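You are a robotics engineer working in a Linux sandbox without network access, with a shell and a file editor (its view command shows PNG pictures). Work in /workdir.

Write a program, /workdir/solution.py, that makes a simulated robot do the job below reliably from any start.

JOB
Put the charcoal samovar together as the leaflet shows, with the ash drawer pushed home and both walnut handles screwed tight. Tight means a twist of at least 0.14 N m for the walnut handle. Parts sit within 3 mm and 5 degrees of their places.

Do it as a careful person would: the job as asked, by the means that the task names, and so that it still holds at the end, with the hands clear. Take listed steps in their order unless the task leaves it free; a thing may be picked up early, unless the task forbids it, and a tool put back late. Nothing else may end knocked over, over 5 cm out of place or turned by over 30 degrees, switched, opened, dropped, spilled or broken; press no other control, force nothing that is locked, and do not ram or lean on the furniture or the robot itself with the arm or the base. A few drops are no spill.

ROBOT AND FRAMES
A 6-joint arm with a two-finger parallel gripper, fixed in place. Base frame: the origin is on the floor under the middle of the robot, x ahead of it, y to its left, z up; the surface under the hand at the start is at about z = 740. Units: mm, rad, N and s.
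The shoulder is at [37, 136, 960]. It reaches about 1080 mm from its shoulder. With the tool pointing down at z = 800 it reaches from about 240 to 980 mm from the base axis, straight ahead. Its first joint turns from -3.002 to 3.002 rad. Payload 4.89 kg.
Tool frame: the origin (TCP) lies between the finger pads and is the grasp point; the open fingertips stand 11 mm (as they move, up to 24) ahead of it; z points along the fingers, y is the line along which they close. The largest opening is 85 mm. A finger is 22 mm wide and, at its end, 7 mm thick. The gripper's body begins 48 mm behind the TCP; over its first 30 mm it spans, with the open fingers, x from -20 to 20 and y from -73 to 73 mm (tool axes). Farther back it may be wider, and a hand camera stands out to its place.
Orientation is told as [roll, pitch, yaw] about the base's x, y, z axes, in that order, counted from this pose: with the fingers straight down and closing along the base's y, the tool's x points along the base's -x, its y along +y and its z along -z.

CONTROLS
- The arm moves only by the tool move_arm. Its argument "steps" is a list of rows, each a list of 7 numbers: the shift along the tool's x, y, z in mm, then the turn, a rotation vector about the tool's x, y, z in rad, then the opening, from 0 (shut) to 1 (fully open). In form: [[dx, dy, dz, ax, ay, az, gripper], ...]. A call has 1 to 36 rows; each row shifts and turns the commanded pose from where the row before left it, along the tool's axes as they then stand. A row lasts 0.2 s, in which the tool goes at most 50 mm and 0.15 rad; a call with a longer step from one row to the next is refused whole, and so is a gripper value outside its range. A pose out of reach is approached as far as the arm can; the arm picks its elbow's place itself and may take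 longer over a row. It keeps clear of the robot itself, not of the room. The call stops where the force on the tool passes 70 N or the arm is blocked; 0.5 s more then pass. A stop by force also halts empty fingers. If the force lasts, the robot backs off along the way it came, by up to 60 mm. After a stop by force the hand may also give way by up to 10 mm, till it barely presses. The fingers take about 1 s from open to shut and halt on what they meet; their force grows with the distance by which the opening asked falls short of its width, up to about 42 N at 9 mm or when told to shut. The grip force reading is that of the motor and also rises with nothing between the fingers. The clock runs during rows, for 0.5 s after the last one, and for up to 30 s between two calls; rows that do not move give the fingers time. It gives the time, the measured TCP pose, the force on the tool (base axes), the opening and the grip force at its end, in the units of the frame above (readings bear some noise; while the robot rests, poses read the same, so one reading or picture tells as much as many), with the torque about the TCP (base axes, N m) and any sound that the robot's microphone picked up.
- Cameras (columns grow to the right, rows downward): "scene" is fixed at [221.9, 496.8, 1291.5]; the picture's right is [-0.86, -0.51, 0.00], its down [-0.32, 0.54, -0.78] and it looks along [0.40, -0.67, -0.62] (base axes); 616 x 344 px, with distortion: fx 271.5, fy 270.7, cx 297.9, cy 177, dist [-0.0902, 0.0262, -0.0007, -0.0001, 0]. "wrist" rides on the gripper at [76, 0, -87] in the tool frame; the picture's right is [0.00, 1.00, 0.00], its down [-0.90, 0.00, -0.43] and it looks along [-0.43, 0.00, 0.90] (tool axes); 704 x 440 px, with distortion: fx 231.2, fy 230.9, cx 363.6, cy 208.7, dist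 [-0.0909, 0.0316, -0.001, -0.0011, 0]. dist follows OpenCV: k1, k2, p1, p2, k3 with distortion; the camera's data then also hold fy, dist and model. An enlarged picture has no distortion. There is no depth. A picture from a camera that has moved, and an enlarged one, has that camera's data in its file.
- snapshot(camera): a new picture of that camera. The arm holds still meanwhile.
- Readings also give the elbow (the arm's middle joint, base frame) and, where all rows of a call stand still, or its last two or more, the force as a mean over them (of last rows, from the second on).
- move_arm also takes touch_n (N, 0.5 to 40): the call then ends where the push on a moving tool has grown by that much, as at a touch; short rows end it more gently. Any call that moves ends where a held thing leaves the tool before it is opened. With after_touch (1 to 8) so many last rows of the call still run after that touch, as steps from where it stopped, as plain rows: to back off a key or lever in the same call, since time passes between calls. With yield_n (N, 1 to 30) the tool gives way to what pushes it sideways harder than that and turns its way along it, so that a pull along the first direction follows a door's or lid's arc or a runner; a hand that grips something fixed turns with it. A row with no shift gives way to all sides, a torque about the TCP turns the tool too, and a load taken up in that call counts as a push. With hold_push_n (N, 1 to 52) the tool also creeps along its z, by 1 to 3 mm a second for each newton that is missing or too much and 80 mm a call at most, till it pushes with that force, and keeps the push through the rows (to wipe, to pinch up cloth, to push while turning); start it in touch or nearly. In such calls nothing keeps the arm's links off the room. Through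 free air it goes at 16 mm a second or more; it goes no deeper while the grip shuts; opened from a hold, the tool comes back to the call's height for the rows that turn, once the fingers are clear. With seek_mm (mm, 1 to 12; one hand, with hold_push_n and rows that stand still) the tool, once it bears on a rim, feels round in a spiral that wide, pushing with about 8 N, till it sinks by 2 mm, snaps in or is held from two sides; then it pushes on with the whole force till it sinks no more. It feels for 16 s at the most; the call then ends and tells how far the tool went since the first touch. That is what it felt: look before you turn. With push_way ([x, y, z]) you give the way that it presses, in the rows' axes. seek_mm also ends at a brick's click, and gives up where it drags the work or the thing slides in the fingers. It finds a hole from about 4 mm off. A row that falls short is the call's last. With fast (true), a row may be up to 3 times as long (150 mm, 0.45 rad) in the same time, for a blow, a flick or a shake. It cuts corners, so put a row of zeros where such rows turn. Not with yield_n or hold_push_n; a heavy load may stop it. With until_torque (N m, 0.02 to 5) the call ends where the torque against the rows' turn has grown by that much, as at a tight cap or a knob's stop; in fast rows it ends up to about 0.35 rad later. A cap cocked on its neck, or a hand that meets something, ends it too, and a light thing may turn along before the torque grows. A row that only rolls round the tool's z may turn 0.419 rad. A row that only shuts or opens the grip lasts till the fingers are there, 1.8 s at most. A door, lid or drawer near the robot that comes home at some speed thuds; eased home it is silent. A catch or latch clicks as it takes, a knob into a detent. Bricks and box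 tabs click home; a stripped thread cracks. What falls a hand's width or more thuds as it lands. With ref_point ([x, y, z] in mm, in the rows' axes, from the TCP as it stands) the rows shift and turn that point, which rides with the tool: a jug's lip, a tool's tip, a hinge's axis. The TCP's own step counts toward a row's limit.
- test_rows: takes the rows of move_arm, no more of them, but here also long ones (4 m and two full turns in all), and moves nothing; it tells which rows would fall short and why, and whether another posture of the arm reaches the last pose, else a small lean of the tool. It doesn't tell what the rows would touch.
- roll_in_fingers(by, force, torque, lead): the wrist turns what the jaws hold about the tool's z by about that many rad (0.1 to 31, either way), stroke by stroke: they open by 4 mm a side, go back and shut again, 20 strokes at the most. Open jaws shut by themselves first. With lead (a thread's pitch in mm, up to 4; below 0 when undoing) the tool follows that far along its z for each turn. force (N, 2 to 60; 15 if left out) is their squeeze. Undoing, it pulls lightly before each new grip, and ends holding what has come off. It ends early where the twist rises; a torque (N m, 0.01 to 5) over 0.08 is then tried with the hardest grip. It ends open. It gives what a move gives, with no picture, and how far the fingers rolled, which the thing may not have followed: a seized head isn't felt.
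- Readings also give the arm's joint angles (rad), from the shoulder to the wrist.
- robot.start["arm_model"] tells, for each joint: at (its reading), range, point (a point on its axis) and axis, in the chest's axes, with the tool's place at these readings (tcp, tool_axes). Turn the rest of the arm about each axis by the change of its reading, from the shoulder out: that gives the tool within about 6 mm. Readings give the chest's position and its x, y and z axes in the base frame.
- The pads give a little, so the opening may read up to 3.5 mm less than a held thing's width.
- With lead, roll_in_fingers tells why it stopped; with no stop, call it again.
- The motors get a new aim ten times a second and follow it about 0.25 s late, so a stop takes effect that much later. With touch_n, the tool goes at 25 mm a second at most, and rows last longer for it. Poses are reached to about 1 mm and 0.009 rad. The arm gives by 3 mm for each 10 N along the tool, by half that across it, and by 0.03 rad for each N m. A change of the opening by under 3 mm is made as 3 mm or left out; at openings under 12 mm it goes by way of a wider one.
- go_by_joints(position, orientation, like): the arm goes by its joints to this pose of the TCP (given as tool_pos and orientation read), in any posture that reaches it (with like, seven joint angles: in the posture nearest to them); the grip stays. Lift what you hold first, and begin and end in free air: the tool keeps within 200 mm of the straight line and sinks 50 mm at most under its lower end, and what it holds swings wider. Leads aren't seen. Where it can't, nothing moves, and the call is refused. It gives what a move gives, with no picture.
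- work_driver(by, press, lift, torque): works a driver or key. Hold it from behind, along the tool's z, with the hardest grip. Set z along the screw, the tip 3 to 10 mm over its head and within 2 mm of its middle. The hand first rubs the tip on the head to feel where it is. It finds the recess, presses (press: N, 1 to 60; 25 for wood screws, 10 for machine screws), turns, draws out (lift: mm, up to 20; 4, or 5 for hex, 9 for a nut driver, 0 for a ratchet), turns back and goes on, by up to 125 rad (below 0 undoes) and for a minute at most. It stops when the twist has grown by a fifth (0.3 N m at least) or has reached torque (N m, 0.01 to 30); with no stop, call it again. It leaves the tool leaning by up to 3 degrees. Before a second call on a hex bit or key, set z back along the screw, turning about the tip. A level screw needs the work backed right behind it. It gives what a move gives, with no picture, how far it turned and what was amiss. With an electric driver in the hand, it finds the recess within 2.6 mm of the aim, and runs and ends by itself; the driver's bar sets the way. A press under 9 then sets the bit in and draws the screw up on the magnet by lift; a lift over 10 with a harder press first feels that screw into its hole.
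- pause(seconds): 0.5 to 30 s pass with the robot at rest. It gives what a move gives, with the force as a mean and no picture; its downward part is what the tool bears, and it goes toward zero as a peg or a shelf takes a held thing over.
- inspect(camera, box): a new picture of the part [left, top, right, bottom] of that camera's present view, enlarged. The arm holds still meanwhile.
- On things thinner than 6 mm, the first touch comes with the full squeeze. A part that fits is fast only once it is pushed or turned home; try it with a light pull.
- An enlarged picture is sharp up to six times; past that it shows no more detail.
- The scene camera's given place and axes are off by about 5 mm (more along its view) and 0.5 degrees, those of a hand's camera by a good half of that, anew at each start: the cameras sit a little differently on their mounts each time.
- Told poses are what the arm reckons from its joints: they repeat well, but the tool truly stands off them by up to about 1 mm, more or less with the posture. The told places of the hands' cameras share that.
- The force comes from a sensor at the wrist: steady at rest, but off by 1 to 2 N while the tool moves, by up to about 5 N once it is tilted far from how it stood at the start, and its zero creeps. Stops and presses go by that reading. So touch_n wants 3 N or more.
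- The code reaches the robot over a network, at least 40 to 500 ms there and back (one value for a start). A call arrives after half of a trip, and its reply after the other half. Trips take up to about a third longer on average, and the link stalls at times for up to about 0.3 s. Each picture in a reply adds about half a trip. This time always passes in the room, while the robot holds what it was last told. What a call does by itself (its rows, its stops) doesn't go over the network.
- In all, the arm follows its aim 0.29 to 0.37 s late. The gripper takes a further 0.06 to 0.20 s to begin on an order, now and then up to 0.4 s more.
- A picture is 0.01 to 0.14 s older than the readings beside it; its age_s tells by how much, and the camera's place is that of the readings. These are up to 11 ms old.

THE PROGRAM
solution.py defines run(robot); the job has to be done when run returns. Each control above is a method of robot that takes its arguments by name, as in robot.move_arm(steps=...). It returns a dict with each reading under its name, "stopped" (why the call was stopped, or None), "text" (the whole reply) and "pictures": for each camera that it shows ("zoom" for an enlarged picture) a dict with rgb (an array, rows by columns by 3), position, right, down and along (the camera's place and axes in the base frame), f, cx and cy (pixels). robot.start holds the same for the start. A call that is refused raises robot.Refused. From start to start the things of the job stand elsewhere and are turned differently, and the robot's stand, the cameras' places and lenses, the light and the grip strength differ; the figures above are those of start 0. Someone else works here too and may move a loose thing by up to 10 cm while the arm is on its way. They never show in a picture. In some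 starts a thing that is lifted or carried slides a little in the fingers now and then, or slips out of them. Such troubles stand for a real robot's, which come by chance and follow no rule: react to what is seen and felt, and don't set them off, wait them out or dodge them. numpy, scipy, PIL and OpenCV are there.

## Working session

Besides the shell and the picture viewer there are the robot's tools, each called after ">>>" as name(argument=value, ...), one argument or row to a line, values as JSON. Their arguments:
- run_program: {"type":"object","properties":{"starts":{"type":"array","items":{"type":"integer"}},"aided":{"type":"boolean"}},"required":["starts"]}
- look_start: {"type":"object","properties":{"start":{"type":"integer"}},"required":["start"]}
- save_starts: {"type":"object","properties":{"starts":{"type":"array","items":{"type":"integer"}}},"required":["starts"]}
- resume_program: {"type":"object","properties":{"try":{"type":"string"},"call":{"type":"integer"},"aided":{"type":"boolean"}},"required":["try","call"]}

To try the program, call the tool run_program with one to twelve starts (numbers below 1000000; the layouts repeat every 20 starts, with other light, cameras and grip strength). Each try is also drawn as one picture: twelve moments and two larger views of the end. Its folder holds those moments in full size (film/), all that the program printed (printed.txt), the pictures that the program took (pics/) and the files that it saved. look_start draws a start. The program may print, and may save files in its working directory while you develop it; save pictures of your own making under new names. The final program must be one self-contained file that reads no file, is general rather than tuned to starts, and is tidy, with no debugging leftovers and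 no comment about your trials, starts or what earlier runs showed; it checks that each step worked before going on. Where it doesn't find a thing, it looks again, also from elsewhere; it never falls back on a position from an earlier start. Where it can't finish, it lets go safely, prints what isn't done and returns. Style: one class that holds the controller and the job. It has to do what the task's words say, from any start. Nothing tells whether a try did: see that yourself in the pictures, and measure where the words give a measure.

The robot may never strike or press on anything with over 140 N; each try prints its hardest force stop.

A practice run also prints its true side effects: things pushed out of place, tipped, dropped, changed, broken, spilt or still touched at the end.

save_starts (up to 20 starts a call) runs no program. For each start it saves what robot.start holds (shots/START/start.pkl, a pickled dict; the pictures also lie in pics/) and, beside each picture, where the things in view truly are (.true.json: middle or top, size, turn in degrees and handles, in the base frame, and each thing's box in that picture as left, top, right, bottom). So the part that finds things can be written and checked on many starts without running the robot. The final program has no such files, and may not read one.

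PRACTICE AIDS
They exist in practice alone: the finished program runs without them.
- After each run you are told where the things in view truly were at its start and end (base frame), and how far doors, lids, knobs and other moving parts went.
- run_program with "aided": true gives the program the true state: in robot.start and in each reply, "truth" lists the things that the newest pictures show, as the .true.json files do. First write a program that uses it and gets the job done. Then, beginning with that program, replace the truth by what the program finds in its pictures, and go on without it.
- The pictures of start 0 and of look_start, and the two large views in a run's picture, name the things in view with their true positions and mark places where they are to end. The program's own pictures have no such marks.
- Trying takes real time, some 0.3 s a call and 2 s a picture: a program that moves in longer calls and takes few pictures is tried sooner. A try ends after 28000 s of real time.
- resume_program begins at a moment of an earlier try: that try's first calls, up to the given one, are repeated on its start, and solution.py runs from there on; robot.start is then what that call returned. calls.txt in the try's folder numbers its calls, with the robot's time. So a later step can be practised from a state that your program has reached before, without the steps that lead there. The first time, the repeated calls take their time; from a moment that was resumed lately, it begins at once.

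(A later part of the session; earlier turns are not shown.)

```bash
cd /workdir; wc -l src/*.py; cat mk.sh; cat src/a_geo.py src/b_vis.py
```

```text
  299 src/a_geo.py
  336 src/b_vis.py
  129 src/c_job.py
  211 src/d_arm.py
  213 src/e_see.py
  401 src/f_do.py
 1589 total
#!/bin/sh
cd /workdir; if [ "$1" = final ]; then cat src/*.py > solution.py; else cat src/*.py tail.py | sed "s/^MODE='job'/MODE='${1:-job}'/" > solution.py; fi; python -c "import ast;ast.parse(open('solution.py').read())"; python -m pyflakes solution.py 2>/dev/null | head
"""Puts the charcoal samovar together in the order of its leaflet.

Every thing is known by its shape. Shapes are matched to the edges and colours in the hand
camera's pictures, which gives their places on the table and in the fingers. Grips and ways are
chosen so that the hand stays clear of all that was seen. Lengths are in mm, angles in rad, and
a pose is a 4 x 4 matrix.
"""
from functools import lru_cache
from itertools import product
from types import SimpleNamespace

import cv2
import numpy as np
from numpy.linalg import inv, norm
from scipy.spatial import cKDTree
from scipy.spatial.distance import cdist
from scipy.spatial.transform import Rotation

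PI = np.pi
UP = np.array([0.0, 0.0, 1.0])
SIX_WAYS = np.r_[np.eye(3), -np.eye(3)]
TABLE_HEIGHT = 740.0


# ---------------------------------------------------------------------------------------------
# Poses
# ---------------------------------------------------------------------------------------------

def pose(xyz=(0, 0, 0), turn=(0, 0, 0)):
    """A pose from a position and a rotation vector."""
    T = np.eye(4)
    T[:3, :3] = cv2.Rodrigues(np.array(turn, float))[0]
    T[:3, 3] = xyz
    return T


def frame_of(origin, axes):
    """A pose from a position and its x, y and z axes."""
    return pose(origin, Rotation.from_matrix(np.transpose(axes)).as_rotvec())


def camera_of(picture):
    return frame_of(picture['position'], [picture[axis] for axis in ('right', 'down', 'along')])


def spin(angle):
    return pose(turn=(0, 0, angle))


def pointing(yaw, lean=0.0):
    """The tool pointing down; a lean below zero tips it over to its camera's side."""
    return spin(yaw) @ pose(turn=(0, PI + lean, 0))


def apply(T, points):
    return np.asarray(points, float) @ T[:3, :3].T + T[:3, 3]


def about(point, T):
    """The motion T, taken about a point."""
    return pose(point) @ T @ pose(-np.asarray(point, float))


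def turn_of(T):
    return Rotation.from_matrix(T[:3, :3]).as_rotvec()


def angle_between(a, b):
    return float(np.arctan2(norm(np.cross(a, b)), np.dot(a, b)))


def tilt_of(T):
    return angle_between(T[:3, 2], UP)


def swing(a, b, share=1.0):
    """The shortest turn from direction a to direction b, or a share of it."""
    axis = np.cross(a, b)
    if norm(axis) < 1e-9:
        axis = np.cross(a, (0.6, 0.8, 0.0))
    return pose(turn=axis / norm(axis) * angle_between(a, b) * share)


def wrap(angle):
    return (angle + PI) % (2 * PI) - PI


# ---------------------------------------------------------------------------------------------
# Shapes: a solid is a stack of rings of points, a shape is a list of (material, solid)
# ---------------------------------------------------------------------------------------------

def lathe(profile, at=(0, 0, 0), sides=40, phase=0.0):
    """A turned solid from (radius, height) pairs, up the outside and down the inside."""
    a = (np.arange(sides) + phase) * 2 * PI / sides
    return np.array([np.c_[r * np.cos(a), r * np.sin(a), np.full(sides, z)]
                     for r, z in profile]) + at


def prism(corners, low, high):
    corners = np.array(corners, float)
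    middle = np.tile(corners.mean(0), (len(corners), 1))
    return np.array([np.c_[ring, np.full(len(ring), z)] for ring, z in
                     ((middle, low), (corners, low), (corners, high), (middle, high))])


def box(x0, x1, y0, y1, z0, z1):
    return prism([(x0, y0), (x1, y0), (x1, y1), (x0, y1)], z0, z1)


def slab(x0, x1, y0, y1, radius, profile):
    """A solid on a rounded rectangle, from (inset, height) pairs; both ends are closed."""
    middle = np.array([x0 + x1, y0 + y1]) / 2
    half = np.array([x1 - x0, y1 - y0]) / 2
    a = (np.arange(4)[:, None] + np.arange(4) / 3).ravel() * PI / 2
    corner = np.repeat([(1, 1), (-1, 1), (-1, -1), (1, -1)], 4, axis=0)
    rings = []
    for inset, z in profile:
        r = max(radius - inset, 0.05)
        ring = middle + corner * (half - inset - r) + r * np.c_[np.cos(a), np.sin(a)]
        rings.append(np.c_[ring, np.full(16, z)])
    ends = [np.tile([*middle, profile[k][1]], (16, 1)) for k in (0, -1)]
    return np.array([ends[0], *rings, ends[1]])


def rounded(x0, x1, y0, y1, z0, z1, radius):
    a = np.arange(4) * PI / 6
    rise = list(zip(radius * (1 - np.sin(a)), radius * (1 - np.cos(a))))
    return slab(x0, x1, y0, y1, radius + 0.1, [(inset, z0 + h) for inset, h in rise]
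                + [(inset, z1 - h) for inset, h in rise[::-1]])


def tube(path, radii, heading=0.0):
    """A bent rod along (distance, height) pairs, in the upright plane at that heading."""
    path = np.array([(x, 0, z) for x, z in path], float)
    legs = np.diff(path, axis=0)
    legs /= norm(legs, axis=1)[:, None]
    ways = np.r_[legs[:1], legs[:-1] + legs[1:], legs[-1:]]
    a = np.arange(12) * PI / 6
    rings = [c + r * (np.outer(np.cos(a), np.cross((0, 1, 0), way / norm(way)))
                      + np.outer(np.sin(a), (0, 1, 0)))
             for c, way, r in zip(path, ways, np.broadcast_to(radii, len(path)))]
    return apply(spin(heading), [np.tile(path[0], (12, 1)), *rings, np.tile(path[-1], (12, 1))])


def handle_arm(side):
    return [('brass', lathe([(0, 109), (12, 109), (12, 118), (3, 118), (3, 127.7), (2, 129),
                             (0, 129)], (0, side * 108, 0), 24)),
            ('brass', rounded(-8, 8, *sorted((side * 64.5, side * 101)), 110, 117, 1.2)),
            ('brass', tube([(65, 87), (88, 91), (102, 109)], 3, side * PI / 2))]


SHAPES = {
    'samovar': [
        ('brass', rounded(-154.6, 69.6, -69.3, 69.3, 3.2, 12, 2.5)),
        ('brass', lathe([(41.1, 12), (41.1, 54)], sides=8, phase=0.5)),
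        ('copper', lathe([(0, 50), (38, 50), (47.5, 51.5), (58, 56), (63.6, 65), (66, 71.5),
                          (66, 138.5), (68.8, 146), (68.9, 149.6)], sides=56)),
        ('steel', lathe([(68.9, 148), (68.9, 150), (63.6, 150), (63.6, 64), (0, 64)], sides=56)),
        ('brass', lathe([(25, 64), (25, 90), (21.5, 90), (18.6, 87), (18.6, 64)])),
        ('brass', lathe([(24, 11), (24, 16), (22, 16), (21, 14.8), (21, 11)], (-126, 0, 0))),
        ('brass', lathe([(0, 70), (9, 70), (11, 82), (11, 97.2), (7, 97.2), (5.4, 95.4),
                         (5.4, 75), (0, 75)], (-96, 0, 0), 24)),
        ('brass', tube([(64.5, 81.5), (88, 81.5)], 6.5, PI)),
        ('brass', tube([(104, 81), (114, 80), (120, 77.5), (122.2, 72), (122.2, 62)], 3.7, PI)),
        ('iron', apply(spin(PI / 4), box(-38.2, -10, -14.6, 14.6, 12.05, 33))),
        *handle_arm(1), *handle_arm(-1)],
    'tray': [
        ('slate', slab(-125, 125, -130, 130, 14,
                       [(0, 0), (0, 7), (0.6, 11), (2, 13.2), (4, 14)]))],
    'key holder': [('slate', lathe([(0, 0), (11, 0), (8.7, 20), (0, 20)], sides=20))],
    'ash drawer': [
        ('iron', slab(3, 61, -13.2, 13.2, 2, [(0, 0), (0, 19), (2.2, 19), (2.2, 2)])),
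        ('brass', box(0, 3, -16.4, 16.4, 0, 23.6)),
        ('brass', box(-38, 0, -2.5, 2.5, 7.4, 12.6)),
        ('walnut', rounded(-62, -36.5, -8, 8, 1.5, 18.5, 3.5))],
    'drip bowl': [
        ('brass', lathe([(0, 0), (20, 0), (20, 6.3), (28, 14.2), (28, 27.7), (25.9, 27.7),
                         (25.9, 14), (18, 7), (0, 7)]))],
    'tap key': [
        ('brass', prism([(-5, 26), (5, 26), (15.9, 35), (15.9, 45.3), (7, 48.4), (0, 55.3),
                         (-7, 48.4), (-15.9, 45.3), (-15.9, 35)], -2.8, 2.8)[..., [2, 0, 1]]),
        ('brass', lathe([(0, 0), (4, 0), (5, 2), (5, 22), (9, 22), (9, 26), (0, 26)], sides=20))],
    'walnut handle': [
        ('walnut', lathe([(0, 9), (3, 9), (3, 0), (10.9, 0), (10.9, 4.7), (8.8, 9.1), (13, 16),
                          (13.5, 34.2), (11, 42.3), (0, 44)], sides=28))],
    'fire pipe': [
        ('iron', lathe([(14.3, 0), (17.9, 0), (17.9, 135), (14.3, 135), (14.3, 0)], sides=32))],
    'tank lid': [
        ('copper', lathe([(18.8, 0), (62, 0), (62, 5.8), (69, 5.8), (69, 8.7), (59.3, 8.7),
                          (58.7, 9.4), (45.3, 17.5), (26, 21.9), (26, 42), (18.8, 42),
                          (18.8, 0)], sides=56))],
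    'pierced crown': [
        ('brass', lathe([(18.9, 0), (24.5, 0), (24.5, 13.7), (30.1, 19.5), (30.1, 34), (27, 34),
                         (27, 21), (18.9, 13.8), (18.9, 0)]))],
    'teapot': [
        ('enamel', lathe([(0, 0), (24, 0), (24, 6.2), (36.5, 16.2), (40.2, 22), (41.2, 28),
                          (36.9, 43), (25.8, 54), (25.8, 68), (21.8, 68), (21.8, 53), (0, 53)])),
        ('enamel', tube([(36, 27.6), (52.7, 33), (59.8, 58.3)], (8.5, 6.4, 4), PI / 2)),
        ('iron', tube([(28, 45.5), (53, 49.9), (59, 47.5), (61.3, 42), (61, 28), (58.8, 23.5),
                       (54, 22), (36, 19.7)], 3.9, -PI / 2))],
    'teapot lid': [
        ('enamel', lathe([(0, 0), (20.4, 0), (20.4, 5.5), (26, 5.5), (26, 7.8), (16.3, 13.2),
                          (0, 16.5)])),
        ('iron', lathe([(0, 14), (6, 15), (7.5, 16.5), (7.9, 18), (7.9, 27), (7.4, 28.7),
                        (6, 29.7), (0, 30)], sides=20))],
}
FLOORS = {'tray': 4, 'samovar': 12}  # how high things lie on these; a tray's rim is 8 mm wide
ROUND = ('drip bowl', 'walnut handle', 'fire pipe', 'tank lid', 'pierced crown', 'teapot lid')

# Shades of each material, in a light that gives the table the colour TABLE_COLOUR.
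TABLE_COLOUR = (190, 155, 110)
PALETTE = {
    'table': [(130, 97, 65), (170, 133, 92), (192, 159, 115), (205, 179, 140)],
    'slate': [(32, 36, 40), (48, 52, 56), (64, 71, 78), (80, 92, 106), (97, 106, 115)],
    'brass': [(42, 29, 9), (93, 42, 5), (117, 62, 7), (114, 69, 14), (128, 87, 25),
              (131, 101, 45), (163, 121, 45), (204, 175, 93), (236, 230, 180)],
    'copper': [(111, 36, 5), (113, 40, 9), (127, 51, 16), (132, 62, 27), (148, 76, 40),
               (171, 98, 57), (211, 140, 87)],
    'enamel': [(4, 16, 68), (16, 34, 82), (13, 38, 99), (48, 81, 153), (42, 85, 170),
               (67, 93, 151), (150, 166, 205)],
    'iron': [(4, 3, 3), (12, 11, 11), (23, 19, 16), (23, 25, 28), (40, 33, 27), (54, 50, 48)],
    'steel': [(50, 41, 31), (82, 73, 61), (118, 110, 100), (169, 161, 151), (228, 222, 214)],
    'walnut': [(36, 20, 12), (61, 40, 28), (88, 58, 42), (109, 75, 58), (122, 90, 76)],
}
MATERIALS = list(PALETTE)


def mesh(shape):
    """Faces, edges and a cloud of surface points of a shape."""
    faces, edges, sides, paint = [], [], [], []
    for material, rings in shape:
        turned = np.roll(rings, -1, 1)
        count = (len(rings) - 1, rings.shape[1])
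        ids = len(paint) + np.arange(np.prod(count)).reshape(count)
        faces.append(np.stack([rings[:-1], turned[:-1], turned[1:], rings[1:]], 2))
        edges += [np.stack([rings[1:-1], turned[1:-1]], 2), np.stack([rings[:-1], rings[1:]], 2)]
        sides += [np.stack([ids[:-1], ids[1:]], 2), np.stack([np.roll(ids, 1, 1), ids], 2)]
        paint += [MATERIALS.index(material)] * ids.size
    faces = np.concatenate([f.reshape(-1, 4, 3) for f in faces])
    edges = np.concatenate([e.reshape(-1, 2, 3) for e in edges])
    sides = np.concatenate([s.reshape(-1, 2) for s in sides])
    normals = np.cross(faces[:, 2] - faces[:, 0], faces[:, 3] - faces[:, 1])
    area = norm(normals, axis=1) / 2
    normals /= 2 * area[:, None] + 1e-9
    corners = np.unique(faces.reshape(-1, 3).round(2), axis=0)
    middle = (corners.min(0) + corners.max(0)) / 2
    draw = np.random.default_rng(0)
    on = draw.choice(len(faces), int(area.sum() / 8), p=area / area.sum())
    s, t = draw.random((2, len(on), 1))
    q = faces[on]
    cloud = (1 - s) * ((1 - t) * q[:, 0] + t * q[:, 1]) + s * ((1 - t) * q[:, 3] + t * q[:, 2])
    return SimpleNamespace(
        faces=faces, normals=normals, edges=edges, sides=sides, corners=corners, middle=middle,
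        crease=np.sum(normals[sides[:, 0]] * normals[sides[:, 1]], 1) < 0.79,
        radius=norm(corners - middle, axis=1).max(), cloud=cloud, cloud_normals=normals[on],
        cloud_paint=np.array(paint)[on])


@lru_cache(maxsize=None)
def model_of(kind):
    return mesh(SHAPES[kind])


# ---------------------------------------------------------------------------------------------
# The hand's own shape, in the tool frame
# ---------------------------------------------------------------------------------------------

def tip_reach(gap):
    """How far the fingertips stand ahead of the TCP; they swing on 57 mm links."""
    return 11 + 0.93 * (np.sqrt(57.1 ** 2 - (gap / 2 - 4.9) ** 2) - 43)


@lru_cache(maxsize=None)
def hand_of(gap):
    """The hand at an opening as boxes (pose, half sizes), with their mesh."""
    def link(a, b, half_x, half_thick):
        (y0, z0), (y1, z1) = a, b
        T = pose((0, (y0 + y1) / 2, (z0 + z1) / 2), (np.arctan2(y0 - y1, z1 - z0), 0, 0))
        return T, (half_x, half_thick, np.hypot(y1 - y0, z1 - z0) / 2)

    y, tip = gap / 2, tip_reach(gap)
    swung = np.arcsin(37.6 / 57.1) - np.arcsin((y - 4.9) / 57.1)
    knuckle = (30.6 + 31.7 * np.cos(swung - 0.12), -83.5 + 31.7 * np.sin(swung - 0.12))
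    finger = [link((y + 3.5, tip - 38), (y + 3.5, tip), 11, 3.5),
              link((y + 10, tip - 42), (y + 6, tip - 6), 9, 4),
              link((y + 3, tip - 45), (y + 31, tip - 52), 13.5, 8),
              link((12.7, -77), (y + 8.5, tip - 40), 19.5, 5.5),
              link(knuckle, (y + 26, tip - 46), 13.5, 6.5),
              link((30.6, -83.5), (knuckle[0] + 5, knuckle[1]), 12, 8)]
    boxes = finger + [(spin(PI) @ T, half) for T, half in finger]
    boxes += [(pose((0, 0, -78)), (20, 30, 16)), (pose((-49, 0, -101)), (14, 18, 18))]
    boxes += [(pose((0, 0, -160), (0, 0, k * PI / 4)), (39, 17, 82)) for k in range(4)]
    seen = len(boxes)
    boxes += [(pose((80, 0, -95), (0, -0.445, 0)), (16, 16, 16)),
              (pose((54, 0, -106)), (20, 8, 12))]
    shape = [('iron', apply(T, box(-x, x, -w, w, -z, z))) for T, (x, w, z) in boxes]
    return SimpleNamespace(into_boxes=np.array([inv(T) for T, _ in boxes]),
                           halves=np.array([half for _, half in boxes], float),
                           whole=mesh(shape), in_view=mesh(shape[:seen]))


# ---------------------------------------------------------------------------------------------
# Seeing shapes in pictures
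# ---------------------------------------------------------------------------------------------

# How far a pose may stray in a fit: three shifts and three turns.
STANDING = (6, 6, 0.2, 0.001, 0.001, 0.1)
LYING = (6, 6, 2, 0.1, 0.1, 0.1)


def colour_gains(rgb):
    """Factors that undo the light's cast and strength, judged by the table's wood."""
    shades = np.log(rgb.reshape(-1, 3) + 4.0)
< truncated lines 324-339 >
..."""For each material, how much likelier it is at each pixel than bare table or tray."""
    def shade(rgb):
        return np.log(np.reshape(rgb, (-1, 3)) + 10.0) @ [[12.5, 0, 1.1], [-12.5, 9, 1.1],
                                                          [0, -9, 1.1]]

    shades = shade(image)
    odds = np.array([np.exp(np.float32(cdist(shade(colours), shades, 'sqeuclidean')) / -2).mean(0)
                     for colours in PALETTE.values()]).reshape(-1, *image.shape[:2])
    # Table and tray are likely only where much of them is near.
    odds[:2] *= [0.03 + 1.5 * cv2.blur(share, (101, 101))
                 for share in odds[:2] / (odds.sum(0) + 1e-4)]
    shares = odds / (odds.sum(0) + 1e-4)
    maps = shares - shares[0] - shares[1]
    maps[1] += shares[1]
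    return maps


def edge_maps(image):
    """How clear an edge runs through each pixel, for eight directions."""
    gx, gy = (cv2.Sobel(image, cv2.CV_32F, *d) / 4 for d in ((1, 0), (0, 1)))
    xx, xy, yy = (np.sum(a * b, 2) for a, b in ((gx, gx), (gx, gy), (gy, gy)))
    total = xx + yy + 1e-3
    strength = total / (total + 14 ** 2)
    maps = []
    for a in np.arange(8) * PI / 8:
        c, s = float(np.cos(a)), float(np.sin(a))
        maps.append(strength * ((c * c * xx + 2 * c * s * xy + s * s * yy) / total) ** 4)
    return np.array(maps)


def pixels(view, points):
    """Pixels of points that are given in the camera's axes."""
    return points[..., :2] / np.maximum(points[..., 2:], 1) * view.focal + view.centre


def on_level(view, pixel, height):
    """Where a pixel's ray meets a level plane."""
    ray = view.camera[:3, :3] @ np.r_[(pixel - view.centre) / view.focal, 1]
    return view.camera[:3, 3] + ray * (height - view.camera[2, 3]) / ray[2]


def scale_at(view, point):
    """Pixels for a mm at that point."""
    return view.focal / max(apply(inv(view.camera), point)[2], 1)


def in_frame(view, uv):
    return (uv > 4).all(-1) & (uv < view.size - 5).all(-1)


def facing(model, T):
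    """Which faces the camera sees from the front; T leads from the model to the camera."""
    return np.sum(model.normals * (inv(T)[:3, 3] - model.faces[:, 0]), 1) > 0


def triangles(model, T):
    faces = model.faces[facing(model, T)]
    return apply(T, np.concatenate([faces[:, [0, 1, 2]], faces[:, [0, 2, 3]]]))


def screen_triangles(view, but=None):
    """The triangles of all that may stand before a thing, in the camera's axes."""
    return np.concatenate([triangles(thing.model, inv(view.camera) @ thing.pose)
                           for thing in view.screens if thing is not but])


def hidden(points, tris):
    """Which points lie behind a triangle, all in the camera's axes."""
    if not len(points):
        return np.zeros(0, bool)
    flat = tris[..., :2] / np.maximum(tris[..., 2:], 1)
    rays = points[:, :2] / points[:, 2:]
    tris = tris[(flat.max(1) > rays.min(0)).all(1) & (flat.min(1) < rays.max(0)).all(1)
                & (tris[..., 2].min(1) < points[:, 2].max())]
    shares = inv(tris[np.abs(np.linalg.det(tris)) > 1e-2]).astype(np.float32)
    nearer = (points * (1 - 1 / norm(points, axis=1))[:, None]).astype(np.float32)
    a, b, c = (nearer @ shares[:, :, k].T for k in range(3))
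    return ((np.minimum(np.minimum(a, b), c) > 0) & (a + b + c > 1)).any(1)


def outline(view, model, T, screens, count=400):
    """Points on the edges that the picture should show; T leads from the model to the camera.

    Gives the points in the model's axes, their pixels, the edges' normals in the picture, and
    how many pixels of edge each point stands for."""
    front = facing(model, T)[model.sides]
    edges = model.edges[(front[:, 0] != front[:, 1]) | (model.crease & front.any(1))]
    ends = apply(T, edges)
    uv = pixels(view, ends)
    keep = (ends[..., 2] > 20).all(1) & (uv.max(1) > 0).all(1) & (uv.min(1) < view.size).all(1)
    edges, way = edges[keep], uv[keep, 1] - uv[keep, 0]
    length = norm(way, axis=1)
    run = np.cumsum(length)
    spacing = max(length.sum() / count, 1.5)
    along = np.arange(spacing / 2, length.sum(), spacing)
    k = np.searchsorted(run, along).clip(0, len(run) - 1)
    points = edges[k, 1] + (edges[k, 0] - edges[k, 1]) * ((run[k] - along) / length[k])[:, None]
    seen = apply(T, points)
    keep = in_frame(view, pixels(view, seen))
    keep[keep] = ~hidden(seen[keep], np.concatenate([triangles(model, T), screens]))
    k = k[keep]
    normals = np.c_[-way[k, 1], way[k, 0]] / length[k, None]
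    return points[keep], pixels(view, seen[keep]), normals, spacing


def surface(view, model, T, screens, count=500):
    """Evenly spread pixels that should show the model, their materials, and the area (mm2)."""
    stride = max(len(model.cloud) // count, 1)
    points = apply(T, model.cloud[::stride])
    face_on = -np.sum(model.cloud_normals[::stride] @ T[:3, :3].T * points, 1)
    keep = face_on > norm(points, axis=1) * (np.arange(len(points)) * 0.618 % 1)
    keep &= in_frame(view, pixels(view, points)) & (points[:, 2] > 20)
    keep[keep] = ~hidden(points[keep], np.concatenate([triangles(model, T), screens]))
    return pixels(view, points[keep]), model.cloud_paint[::stride][keep], 8 * stride * keep.sum()


def direction_of(normals):
    return np.round(np.arctan2(normals[:, 1], normals[:, 0]) / (PI / 8)).astype(int) % 8


def shifted_mean(maps, layers, uv, reach):
    """The mean of the maps over the given pixels, for each shift of them up to reach."""
    total = np.zeros((2 * reach + 1, 2 * reach + 1), np.float32)
    height, width = maps.shape[1:]
    for layer, (u, v) in zip(layers, np.round(uv).astype(int) - reach):
        patch = maps[layer, max(v, 0):v + len(total), max(u, 0):u + len(total)]
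        top, left = max(-v, 0), max(-u, 0)
        total[top:top + patch.shape[0], left:left + patch.shape[1]] += patch
    return total / max(len(uv), 1)


def nearest_edges(view, uv, normals, reach):
    """How far along its normal each point finds an edge, and how clear that edge is."""
    steps = np.arange(-np.ceil(reach) - 2, np.ceil(reach) + 2.1, 0.5)
    line = uv[:, None] + steps[:, None] * normals[:, None]
    profile = 0
    for side in (-1.5, 0, 1.5):
        grid = (line + side * normals[:, None, ::-1] * (1, -1)).astype(np.float32)
        profile = profile + cv2.remap(view.image, grid[..., 0], grid[..., 1], cv2.INTER_LINEAR,
                                      borderMode=cv2.BORDER_REPLICATE) / 3
    slope, steps = norm(profile[:, 4:] - profile[:, :-4], axis=2), steps[2:-2]
    before, here, after = slope[:, :-2], slope[:, 1:-1], slope[:, 2:]
    merit = ((here >= before) & (here > after)) * here / (here + 25)
    merit *= np.exp(-(steps[1:-1] / reach) ** 2)
    best = np.arange(len(uv)), merit.argmax(1)
    a, b, c = before[best], here[best], after[best]
    offset = steps[best[1] + 1] + 0.25 * np.clip((a - c) / np.minimum(a - 2 * b + c, -1e-6), -2, 2)
    return offset, (merit[best] > 0) * b * b / (b * b + 12 ** 2)


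def adjust(sights, placing, spreads, reaches, count=400):
    """Fit parameters so that the models' edges lie on the pictures' edges.

    sights are (view, model, screens); placing(parameters) gives for each sight the pose of the
    model in the camera's axes. spreads tell how far each parameter may stray from zero. A round
    with a reach over 2.5 mm first slides each outline as a whole to where it fits best."""
    spreads = np.array(spreads, float)
    x = np.zeros(len(spreads))
    for reach in reaches:
        pairs = []
        for (view, model, screens), T in zip(sights, placing(x * spreads)):
            points, uv, normals, spacing = outline(view, model, T, screens, count)
            if len(points) < 8:
                pairs.append(None)
                continue
            scale = view.focal / apply(T, points)[:, 2].mean()
            span = max(reach * scale, 1.6)
            if reach > 2.5:
                fits = shifted_mean(view.edges, direction_of(normals), uv, int(span))
                uv = uv + np.array(np.unravel_index(fits.argmax(), fits.shape))[::-1] - int(span)
                span = max(1.5 * scale, 2)
            offset, clear = nearest_edges(view, uv, normals, span)
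            weight = np.sqrt(clear / (1 + (3 * offset / span) ** 2) * min(spacing / 12, 1))
            pairs.append((points, uv + offset[:, None] * normals, normals * weight[:, None]))

        def misfit(x):
            return np.concatenate([x] + [
                np.sum((pixels(sight[0], apply(T, pair[0])) - pair[1]) * pair[2], 1)
                for sight, T, pair in zip(sights, placing(x * spreads), pairs) if pair])

        now = misfit(x)
        slopes = np.array([misfit(x + 1e-3 * step) - now for step in np.eye(len(x))]).T / 1e-3
        x = x - np.linalg.lstsq(slopes, now, rcond=None)[0]
    return x * spreads


def refit(thing, views, spreads, reaches, axes=np.eye(4)):
    """A thing's pose, fitted to pictures by shifts along and turns about the given axes."""
    frame = axes.copy()
    frame[:3, 3] = apply(thing.pose, thing.model.middle)
    start = inv(frame) @ thing.pose
    cameras = [inv(view.camera) @ frame for view in views]
    x = adjust([(view, thing.model, screen_triangles(view, thing)) for view in views],
               lambda x: [T @ pose(x[:3], x[3:]) @ start for T in cameras], spreads, reaches)
    return frame @ pose(x[:3], x[3:]) @ start


def judge(view, thing, colours):
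    """What share of a thing a picture should show, and how well its edges and colours agree."""
    T = inv(view.camera) @ thing.pose
    screens = screen_triangles(view, thing)
    _, uv, normals, _ = outline(view, thing.model, T, screens)
    spots, paint, area = surface(view, thing.model, T, screens)
    if len(uv) < 12 or len(spots) < 8:
        return SimpleNamespace(shown=0.0, edges=0.0, colours=0.0)
    boundless = SimpleNamespace(focal=1, centre=np.full(2, 1e3), size=np.full(2, 2e3))
    layers = direction_of(normals)
    edges = np.max([view.edges[layers, v, u] for side in (-1, 0, 1)
                    for u, v in [np.round(uv + side * normals).astype(int).T]], 0)
    return SimpleNamespace(shown=area / surface(boundless, thing.model, T, screens[:0])[2],
                           edges=edges.mean(),
                           colours=shifted_mean(colours, paint, spots, 0).item())


def agrees(fit):
    """Whether a picture bears out that a known thing is still there."""
    return fit.edges > 0.42 and fit.colours > 0.05 and fit.edges + 0.3 * fit.colours > 0.6


def convince(fits):
    """Whether pictures from different sides prove a new find."""
    return (all(fit.shown > 0.5 and fit.edges > 0.5 and fit.colours > 0.12 for fit in fits)
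            and np.mean([fit.edges + 0.3 * fit.colours for fit in fits]) > 0.7)


def slide(view, colours, model, P, screens, reach):
    """Slide a model level, by up to reach, to its best match. Gives the evidence and the pose."""
    T = inv(view.camera) @ P
    middle = apply(P, model.middle)
    scale = scale_at(view, middle)
    span = min(int(reach * scale) + 1, 90)
    _, uv, normals, spacing = outline(view, model, T, screens, 160)
    spots, paint, area = surface(view, model, T, screens)
    edges = shifted_mean(view.edges, direction_of(normals), uv, span)
    evidence = (area * (shifted_mean(colours, paint, spots, span) - 0.15)
                + 8 * len(uv) * spacing / scale * (edges - 0.2))
    shift = np.array(np.unravel_index(evidence.argmax(), evidence.shape))[::-1] - span
    there = on_level(view, pixels(view, apply(T, model.middle)) + shift, middle[2])
    return evidence.max(), pose(there - middle) @ P


def unclaimed(view):
    """The material maps, without what belongs to the things that are known already."""
    claimed = np.zeros(view.image.shape[:2], np.uint8)
    for thing in view.screens:
        tris = triangles(thing.model, inv(view.camera) @ thing.pose)
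        areas = np.round(pixels(view, tris[tris[..., 2].min(1) > 5])).astype(np.int32)
        if thing.kind in ROUND and len(areas):
            areas = [cv2.convexHull(areas.reshape(-1, 2))]
        for corners in areas:
            cv2.fillConvexPoly(claimed, corners, 1)
    return np.where(cv2.dilate(claimed, np.ones((5, 5))), np.float32(0), view.colours)


def patches(colour, size, count):
    """The middles of the clearest patches in a material's map, each about size pixels wide."""
    small = cv2.resize(colour.clip(0), None, fx=0.25, fy=0.25, interpolation=cv2.INTER_AREA)
    inner, outer = (cv2.GaussianBlur(small, (0, 0), size * k / 4) for k in (0.3, 0.7))
    merit = inner - 0.8 * outer
    peaks = (merit == cv2.dilate(merit, np.ones((5, 5)))) & (merit > 0.07)
    return np.argwhere(peaks)[np.argsort(-merit[peaks])][:count, ::-1] * 4 + 1.5


def attitudes(kind, tilts):
    """Turns that cover all the ways in which a thing may lie at the given tilts."""
    for tilt in tilts:
        on_end = tilt in (0, PI)
        headings = 1 if on_end and kind in ROUND else 36 if model_of(kind).radius > 50 else 18
        rolls = 1 if on_end or kind in ROUND else 4
        for h, r in product(range(headings), range(rolls)):
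            yield spin(2 * PI * h / headings) @ pose(turn=(0, tilt, 0)) @ spin(r * PI / 2)


def candidates(view, colours, kind, tilts, floor_at):
    """Rough poses of a thing at the patches of its leading material."""
    model = model_of(kind)
    leading = MATERIALS.index(SHAPES[kind][0][0])
    cloud = model.cloud[model.cloud_paint == leading]
    size = 1.9 * min(norm(cloud.std(0)), 2 * np.median(cloud.std(0)))
    anchors = [cloud.mean(0) + UP * z for z in ((-50, 0, 50) if kind == 'fire pipe' else (0,))]
    scale = scale_at(view, on_level(view, view.size / 2, TABLE_HEIGHT))
    screens = screen_triangles(view)

    def ranked(poses, reach):
        found = []
        for P in poses:
            corners = apply(P, model.corners)
            P = pose((0, 0, floor_at(corners.mean(0)) - corners[:, 2].min())) @ P
            found.append(slide(view, colours, model, P, screens, reach))
        return sorted(found, key=lambda pair: -pair[0])

    def placed(pixel):
        for turn in attitudes(kind, tilts):
            for anchor in apply(turn, anchors):
                height = TABLE_HEIGHT + anchor[2] - apply(turn, model.corners)[:, 2].min()
                yield pose(on_level(view, pixel, height) - anchor) @ turn

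    rough = [pair for pixel in patches(colours[leading], size * scale, 4)
             for pair in ranked(placed(pixel), 0.7 * size - 5)[:4]]
    least = 0.4 * max([evidence for evidence, _ in rough] + [1])
    for P in (P for evidence, P in rough if evidence > least):
        level = tilt_of(P) < 0.01
        for step, reach in ((0.14, 0.3 * size), (0.07, 0.2 * size), (0.03, 5)):
            turns = [pose(turn=way * axis) for axis in ([UP] if level else P[:3, :3].T)
                     for way in (step, -step)]
            P = ranked([P] + [about(apply(P, model.middle), T) @ P for T in turns], reach)[0][1]
        yield P
```

```bash
cd /workdir; cat src/c_job.py src/d_arm.py
```

```text
# ---------------------------------------------------------------------------------------------
# The leaflet, and the ways to hold each part
# ---------------------------------------------------------------------------------------------

def leaflet_step(kind, seat, way_in, leans=(-0.35, 0, 0.35), sits_on=None):
    """seat is the part's pose in the samovar's axes; way_in are its offsets from the seat on
    the way there; leans are the hand's least, best and greatest lean against the part."""
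    return SimpleNamespace(kind=kind, seat=seat, way_in=np.array(way_in, float), leans=leans,
                           sits_on=sits_on, part=None)


LEAFLET = [
    ('ash drawer', spin(PI / 4) @ pose((-41.2, 0, 13)), [(-106, 0, 0), (-68, 0, 0)],
     (-0.65, -0.47, -0.3)),
    ('drip bowl', pose((-126, 0, 12)), [(-50, 0, 12), (0, 0, 10)], (-0.8, -0.63, -0.45)),
    ('tap key', pose((-96, 0, 75.5)), [(0, 0, 31)], (-0.87, -0.16, 0.35)),
    ('walnut handle', pose((0, -108, 118)), [(0, 0, 19)], (-0.01, 0, 0.01)),
    ('walnut handle', pose((0, 108, 118)), [(0, 0, 19)], (-0.01, 0, 0.01)),
    ('fire pipe', pose((0, 0, 62)), [(0, 0, 38)]),
    ('tank lid', pose((0, 0, 144)), [(0, 0, 63)], (-0.2, 0, 0.2), 'fire pipe'),
    ('pierced crown', pose((0, 0, 186)), [(0, 0, 21)], (-0.35, 0, 0.35), 'fire pipe'),
    ('teapot', pose((0, 0, 213)), [(0, 0, 25)], (-0.35, 0, 0.35), 'pierced crown'),
    ('teapot lid', pose((0, 0, 275.5)), [(0, 0, 15)], (-0.35, 0, 0.35), 'teapot'),
]

# Where the pads may meet a part (they close along that pose's y), its width there, and how far
# behind the fingertips. A part is put on the samovar by the first of its sites.
SITES = {
    'ash drawer': [(pose((-49, 0, 12)), 16, 6), (pose((22, 0, 12)), 26, 6),
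                   (pose((22, 0, 9.5), (PI / 2, 0, 0)), 19, 8)],
    'drip bowl': [(pose((0, 0, 20)), 56, 6)],
    'tap key': [(pose((0, 0, 40)), 32, 9)],
    'walnut handle': [(pose((0, 0, 30)), 27, 9)],
    'fire pipe': [(pose((0, 0, 122)), 36, 10), (pose((0, 0, 75)), 36, 10)],
    'tank lid': [(pose((0, 0, 34)), 52, 9)],
    'pierced crown': [(pose((0, 0, 27)), 60, 8)],
    'teapot': [(pose((0, 0, 62)), 52, 6)],
    'teapot lid': [(pose((0, 0, 24)), 16, 6)],
}

OPEN = 85                    # the widest opening
STEEPEST = 0.87              # the tool's greatest tilt when it takes a part
FLATTEST = 1.27              # and when it puts one down
BACK = pose((0, 0, -50))     # from a grip to where the hand waits before it
RESTING = ((0,), (PI / 2,))  # the tilts at which parts mostly rest, and those after a fall
FALLEN = RESTING + ((0.45, 0.95), (2.1, 2.6), (PI,))
SIDES = ((0, -0.3), (0.8, -0.3), (-0.8, -0.3), (0, 0.1), (0.4, -0.6))  # yaws and leans for looks
TALLEST = 140                # no loose part stands higher
STUD_TOUCH = 6               # how high above its seat a handle meets the thread
TIGHT = 0.2                  # N m, with a margin over what the job asks for a handle


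def new_thing(kind, at=None, state='missing'):
    """state is 'missing' (its pose, if any, is only a hint), 'loose', 'held' or 'seated'."""
    return SimpleNamespace(kind=kind, model=model_of(kind), pose=at, state=state, views=[],
                           taken_at=None, tight=False)


def middle_of(thing):
    return apply(thing.pose, thing.model.middle)


def spins_of(kind):
    """The turns about a part's own axis at which it can be gripped."""
    count = 24 if kind in ROUND or kind == 'teapot' else 2
    return wrap(np.arange(count) * 2 * PI / count)


def alike_poses(kind, P):
    """All poses in which a part looks and serves as it does at P."""
    return [P @ spin(a) for a in spins_of(kind)] if kind in ROUND or kind == 'tap key' else [P]


def nearest_alike(kind, goal, P):
    """Of the poses that are as good as goal, the one that takes the least turn from P."""
    if kind in ROUND:
        nearest = swing(P[:3, 2], goal[:3, 2]) @ P
        nearest[:3, 3] = goal[:3, 3]
        return nearest
    return min(alike_poses(kind, goal), key=lambda Q: norm(turn_of(Q @ inv(P))))


def tidied(kind, P):
    """The same lie of a round thing, told so that its y is level and the pipe's z points up."""
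    if kind == 'fire pipe' and P[2, 2] < 0:
        P = P @ about(model_of(kind).middle, pose(turn=(0, PI, 0)))
    if kind not in ROUND:
        return P
    heading = np.arctan2(P[1, 2], P[0, 2]) if tilt_of(P) > 0.01 else 0
    return pose(P[:3, 3], (0, 0, heading)) @ pose(turn=(0, tilt_of(P), 0))


def grips_for(part, sites, leans, lean_cost=1.5):
    """The grips on a part that the hand can take from above; the natural ones cost least."""
    least, best, greatest = leans
    grips = []
    for (site, width, depth), turn, lean in product(sites, spins_of(part.kind),
                                                    np.arange(-20, 20) * PI / 20):
        hold = site @ pointing(turn, lean)
        tilt = PI - tilt_of(part.pose @ hold)
        if not least <= lean <= greatest or tilt > STEEPEST:
            continue
        base = (0.3 * abs(course_of(part.pose @ hold)[3]) + lean_cost * abs(lean - best)
                + 4 * abs((part.pose @ hold)[2, 1]))
        asides = (0, -4, 4, -7.5, 7.5) if tilt > 0.3 and greatest > 0.1 else (0,)
        for aside, deep, play in product(asides, (depth, 3.5), (22, 13)):
            grips.append(SimpleNamespace(
                tool=hold @ pose((aside, 0, deep - tip_reach(width))), point=site[:3, 3],
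                width=width, opening=min(width + play, OPEN),
                cost=base + 0.1 * abs(aside) + 0.15 * (depth - deep) + 0.01 * (22 - play)))
    return grips


def course_of(T):
    """A tool pose as position, yaw and the two components of its tilt."""
    tilt = swing(-UP, T[:3, 2])
    level = inv(tilt) @ T
    return np.r_[T[:3, 3], np.arctan2(-level[0, 1], level[1, 1]), turn_of(tilt)[:2]]


def hand_clearance(gap, T, points):
    """How far the hand at T stays from the nearest of the points; below zero where they meet."""
    hand = hand_of(int(round(gap)))
    into = hand.into_boxes @ inv(T)
    outside = np.abs(points @ into[:, :3, :3].transpose(0, 2, 1) + into[:, None, :3, 3])
    outside -= hand.halves[:, None]
    return np.min(norm(outside.clip(0), axis=2) + outside.max(2).clip(max=0), initial=99)


class SamovarBuilder:
    """Drives the arm and does the job. A step that goes wrong raises RuntimeError."""

    def __init__(self, robot):
        self.robot = robot
        self.reading = robot.start
        self.aim = self.tool                  # the commanded pose
        self.opening = OPEN                   # the commanded opening
        self.links = {key: np.array(value) for key, value in robot.start['arm_model'].items()}
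        self.chest = frame_of(robot.start['chest position'], robot.start['chest axes'])
        self.lens = robot.start['pictures']['wrist']
        self.mount = inv(self.tool) @ camera_of(self.lens)
        self.mount_error = np.eye(4)
        self.gains = None
        self.table = TABLE_HEIGHT
        self.steps = [leaflet_step(*line) for line in LEAFLET]
        self.samovar = new_thing('samovar')
        self.trays = [new_thing('tray'), new_thing('tray')]
        self.holder = new_thing('key holder')
        self.parts = [new_thing(step.kind) for step in self.steps]
        self.held = None                      # the part in the fingers
        self.grip = None                      # how it was gripped
        self.in_hand = None                   # its pose in the tool's axes
        self.way_out = []                     # tool poses that lead it away from its seat
        self.blocked = []                     # tool poses at which a grip has failed

    # ----- moving ----------------------------------------------------------------------------

    @property
    def tool(self):
        turn = Rotation.from_euler('xyz', self.reading['orientation']).as_rotvec()
        return pose(self.reading['tool_pos'], turn) @ pointing(0)

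    def take_reply(self, reply, aim=None):
        """Note a call's readings; aim is where its rows led, if the arm is still on its way."""
        self.reading = reply
        self.aim = self.tool if aim is None or reply['stopped'] else aim
        part = self.held
        if part is None:
            return
        part.pose = self.tool @ self.in_hand
        if reply['finger_gap'] < self.grip.width - 6 or 'left the' in str(reply['stopped']):
            turn = pose(-part.pose[:3, 3]) @ part.pose
            self.held, part.state, part.views = None, 'missing', []
            part.pose = self.rested_at(part, turn, middle_of(part))
            raise RuntimeError(f'the {part.kind} slipped')

    def move(self, goals, pace=20.0, touch=None):
        """Go straight from pose to pose, pace mm a row; a pose given twice makes a rest.

        With touch (N) the move ends where the tool meets something, and tells if it did."""
        way = [self.aim]
        for goal in goals + goals[-1:]:
            start = way[-1]
            shift, turn = goal[:3, 3] - start[:3, 3], turn_of(inv(start) @ goal)
            count = int(max(norm(shift) / pace, norm(turn) / 0.14)) + 1
            way += [pose(shift * k / count) @ start @ pose(turn=turn * k / count)
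                    for k in range(1, count + 1)]
        options = {'touch_n': touch} if touch else {}
        for first in range(0, len(way) - 1, 36):
            leg = way[first:first + 37]
            rows = [np.r_[T[:3, 3], turn_of(T), self.opening / OPEN].tolist()
                    for T in inv(leg[:-1]) @ leg[1:]]
            self.take_reply(self.robot.move_arm(steps=rows, **options),
                            leg[-1] if first + 37 < len(way) else None)
            if self.reading['stopped'] and touch:
                return True
            if self.reading['stopped']:
                raise RuntimeError(f"the arm stopped: {self.reading['stopped']}")
        return False

    def feel_way(self, goals, touch=8):
        """A slow move through a narrow place, which must not meet anything."""
        if self.move(goals, pace=5, touch=touch):
            raise RuntimeError('something is in the way')

    def set_opening(self, gap):
        self.opening = min(gap, OPEN)
        self.move([self.aim])

    def arm_at(self, joints):
        """The tool's pose, and the points and axes of the joints, at these joint angles."""
        T, points, axes = self.chest, [], []
        for point, axis, angle in zip(self.links['point'], self.links['axis'],
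                                      joints - self.links['at']):
            points.append(apply(T, point))
            axes.append(T[:3, :3] @ axis)
            T = T @ about(point, pose(turn=axis * angle))
        tool = T @ frame_of(self.links['tcp'], self.links['tool_axes'])
        return tool, np.array(points), np.array(axes)

    def joints_for(self, T):
        """The joint angles that put the tool at T, or None where that is out of easy reach."""
        joints = self.links['at'].copy()
        here, there = self.links['tcp'], apply(inv(self.chest), T[:3, 3])
        joints[0] += np.arctan2(there[1], there[0]) - np.arctan2(here[1], here[0])
        joints[6] = wrap(joints[0] - course_of(T)[3])
        for _ in range(14):
            now, points, axes = self.arm_at(joints)
            miss = np.r_[T[:3, 3] - now[:3, 3], 300 * turn_of(T @ inv(now))]
            if norm(miss) < 2:
                low, high = np.delete(self.links['range'], 2, 0).T
                turning = np.delete(joints, 2)
                return joints if np.all((turning > low + 0.08) & (turning < high - 0.08)) else None
            slopes = np.r_[np.cross(axes, now[:3, 3] - points).T, 300 * axes.T]
            change = np.linalg.lstsq(slopes, miss, rcond=None)[0]
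            joints += change / max(1, 2.5 * np.abs(change).max())
        return None

    def wrist_points(self, joints):
        """Points round the underside of the arm's wrist."""
        tool, points, _ = self.arm_at(joints)
        chain = np.array([points[3] * 0.3 + points[4] * 0.7, points[4], points[5],
                          apply(tool, (0, 0, -240))])
        middles = np.concatenate([chain, (chain[1:] + chain[:-1]) / 2])
        ball = lathe([(0, -62), (44, -44), (62, 0)], sides=8).reshape(-1, 3)
        return (middles[:, None] + ball).reshape(-1, 3)

    def moving_points(self):
        """Points on the hand and on what it holds, in the tool's axes."""
        hand = hand_of(self.grip.width if self.held else OPEN).whole
        points = np.r_[hand.corners, hand.cloud[::16]]
        if self.held:
            return np.r_[points, apply(self.in_hand, self.held.model.cloud[::3])]
        return np.r_[points, hand_of(0).whole.corners]

    def travel(self, goal):
        """Bring the tool to a pose: up, over all that stands between, and gently down."""
        joints = self.joints_for(goal)
        if joints is None:
            raise RuntimeError('a place is out of reach')
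        ends = np.array([course_of(self.aim), course_of(goal)])
        for end, angles in zip(ends, (self.reading['joint angles'], joints)):
            end[3] += 2 * PI * round((angles[0] - angles[6] - end[3]) / (2 * PI))
        change = ends[1] - ends[0]
        pace = 26 if self.held else 44
        count = int(max(norm(change[:2]) / (0.7 * pace), norm(change[3:]) / 0.13)) + 2
        course = np.linspace(*ends, count)
        if self.held:
            # Go round the open tank, where a part that slipped would be lost.
            outward = course[:, :2] - self.samovar.pose[:2, 3]
            radii = norm(outward, axis=1, keepdims=True) + 0.01
            course[:, :2] += outward * (min(105, radii[[0, -1]].min()) / radii - 1).clip(0)
        way = [pose(c[:3], (*c[4:], 0)) @ pointing(c[3]) for c in course]

        # The empty hand keeps above the tallest part, wherever that may have been put.
        top_at = self.height_map(self.table + (0 if self.held else TALLEST), self.held)
        moving, heights = self.moving_points(), []
        for T in way:
            points = apply(T, moving)
            joints = self.joints_for(T)
            if joints is not None:
                points = np.r_[points, self.wrist_points(joints)]
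            heights.append(T[2, 3] + max(np.max(top_at(points) + 20 - points[:, 2]), 0))
        heights = np.array(heights)
        apart = np.abs(np.arange(count) - np.arange(count)[:, None])
        heights = np.max(heights - 0.7 * pace * (apart - 1).clip(0), 1)
        heights = np.minimum(np.maximum.accumulate(heights),
                             np.maximum.accumulate(heights[::-1])[::-1])
        way = [pose((0, 0, height - T[2, 3])) @ T for T, height in zip(way, heights)]
        self.move(way[:1] * 2 + way + way[-1:] * 3, pace)
        if norm(self.tool[:3, 3] - way[-1][:3, 3]) > 8:
            raise RuntimeError('the arm fell short')
        if norm(self.tool[:3, 3] - goal[:3, 3]) > 1.5:
            self.feel_way([goal])

    # ----- what stands on the table ------------------------------------------------------------

    def solids(self):
        """All things that have been seen; a missing one counts where it last was."""
        return [thing for thing in (self.samovar, self.holder, *self.trays, *self.parts)
                if thing.pose is not None]

    def floor_at(self, points):
        """The height of the table, tray or base plate under the points."""
        points = np.asarray(points)
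        floor = np.full(points.shape[:-1], self.table)
        for thing in (*self.trays, self.samovar):
            if thing.state != 'missing':
                plate = SHAPES[thing.kind][0][1]
                local = apply(inv(thing.pose), points)[..., :2]
                over = (local > plate.min((0, 1))[:2]) & (local < plate.max((0, 1))[:2])
                floor = np.where(over.all(-1), self.table + FLOORS[thing.kind], floor)
        return floor

    def obstacles(self, but):
        """Points on all things but one, without the floors of the trays."""
        clouds = [np.zeros((0, 3))]
        for thing in self.solids():
            cloud = thing.model.cloud
            if thing.kind == 'tray':
                cloud = cloud[(np.abs(cloud) > thing.model.corners.max(0) - 8)[:, :2].any(1)]
            if thing is not but:
                clouds.append(apply(thing.pose, cloud))
        return np.concatenate(clouds)

    def height_over_floor(self, points):
        return np.min(points[:, 2] - self.floor_at(points))

    def height_map(self, least, but):
        """A function that tells the height of the tallest thing within 20 mm of given points."""
        def cells(points):
            return tuple(((points[:, :2] + 1500) / 5).astype(int).clip(0, 599).T)

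        points = self.obstacles(but)
        tops = np.full((600, 600), least, np.float32)
        np.maximum.at(tops, cells(points), np.float32(points[:, 2]))
        tops = cv2.dilate(tops, cv2.getStructuringElement(cv2.MORPH_ELLIPSE, (9, 9)))
        return lambda points: tops[cells(points)]
```

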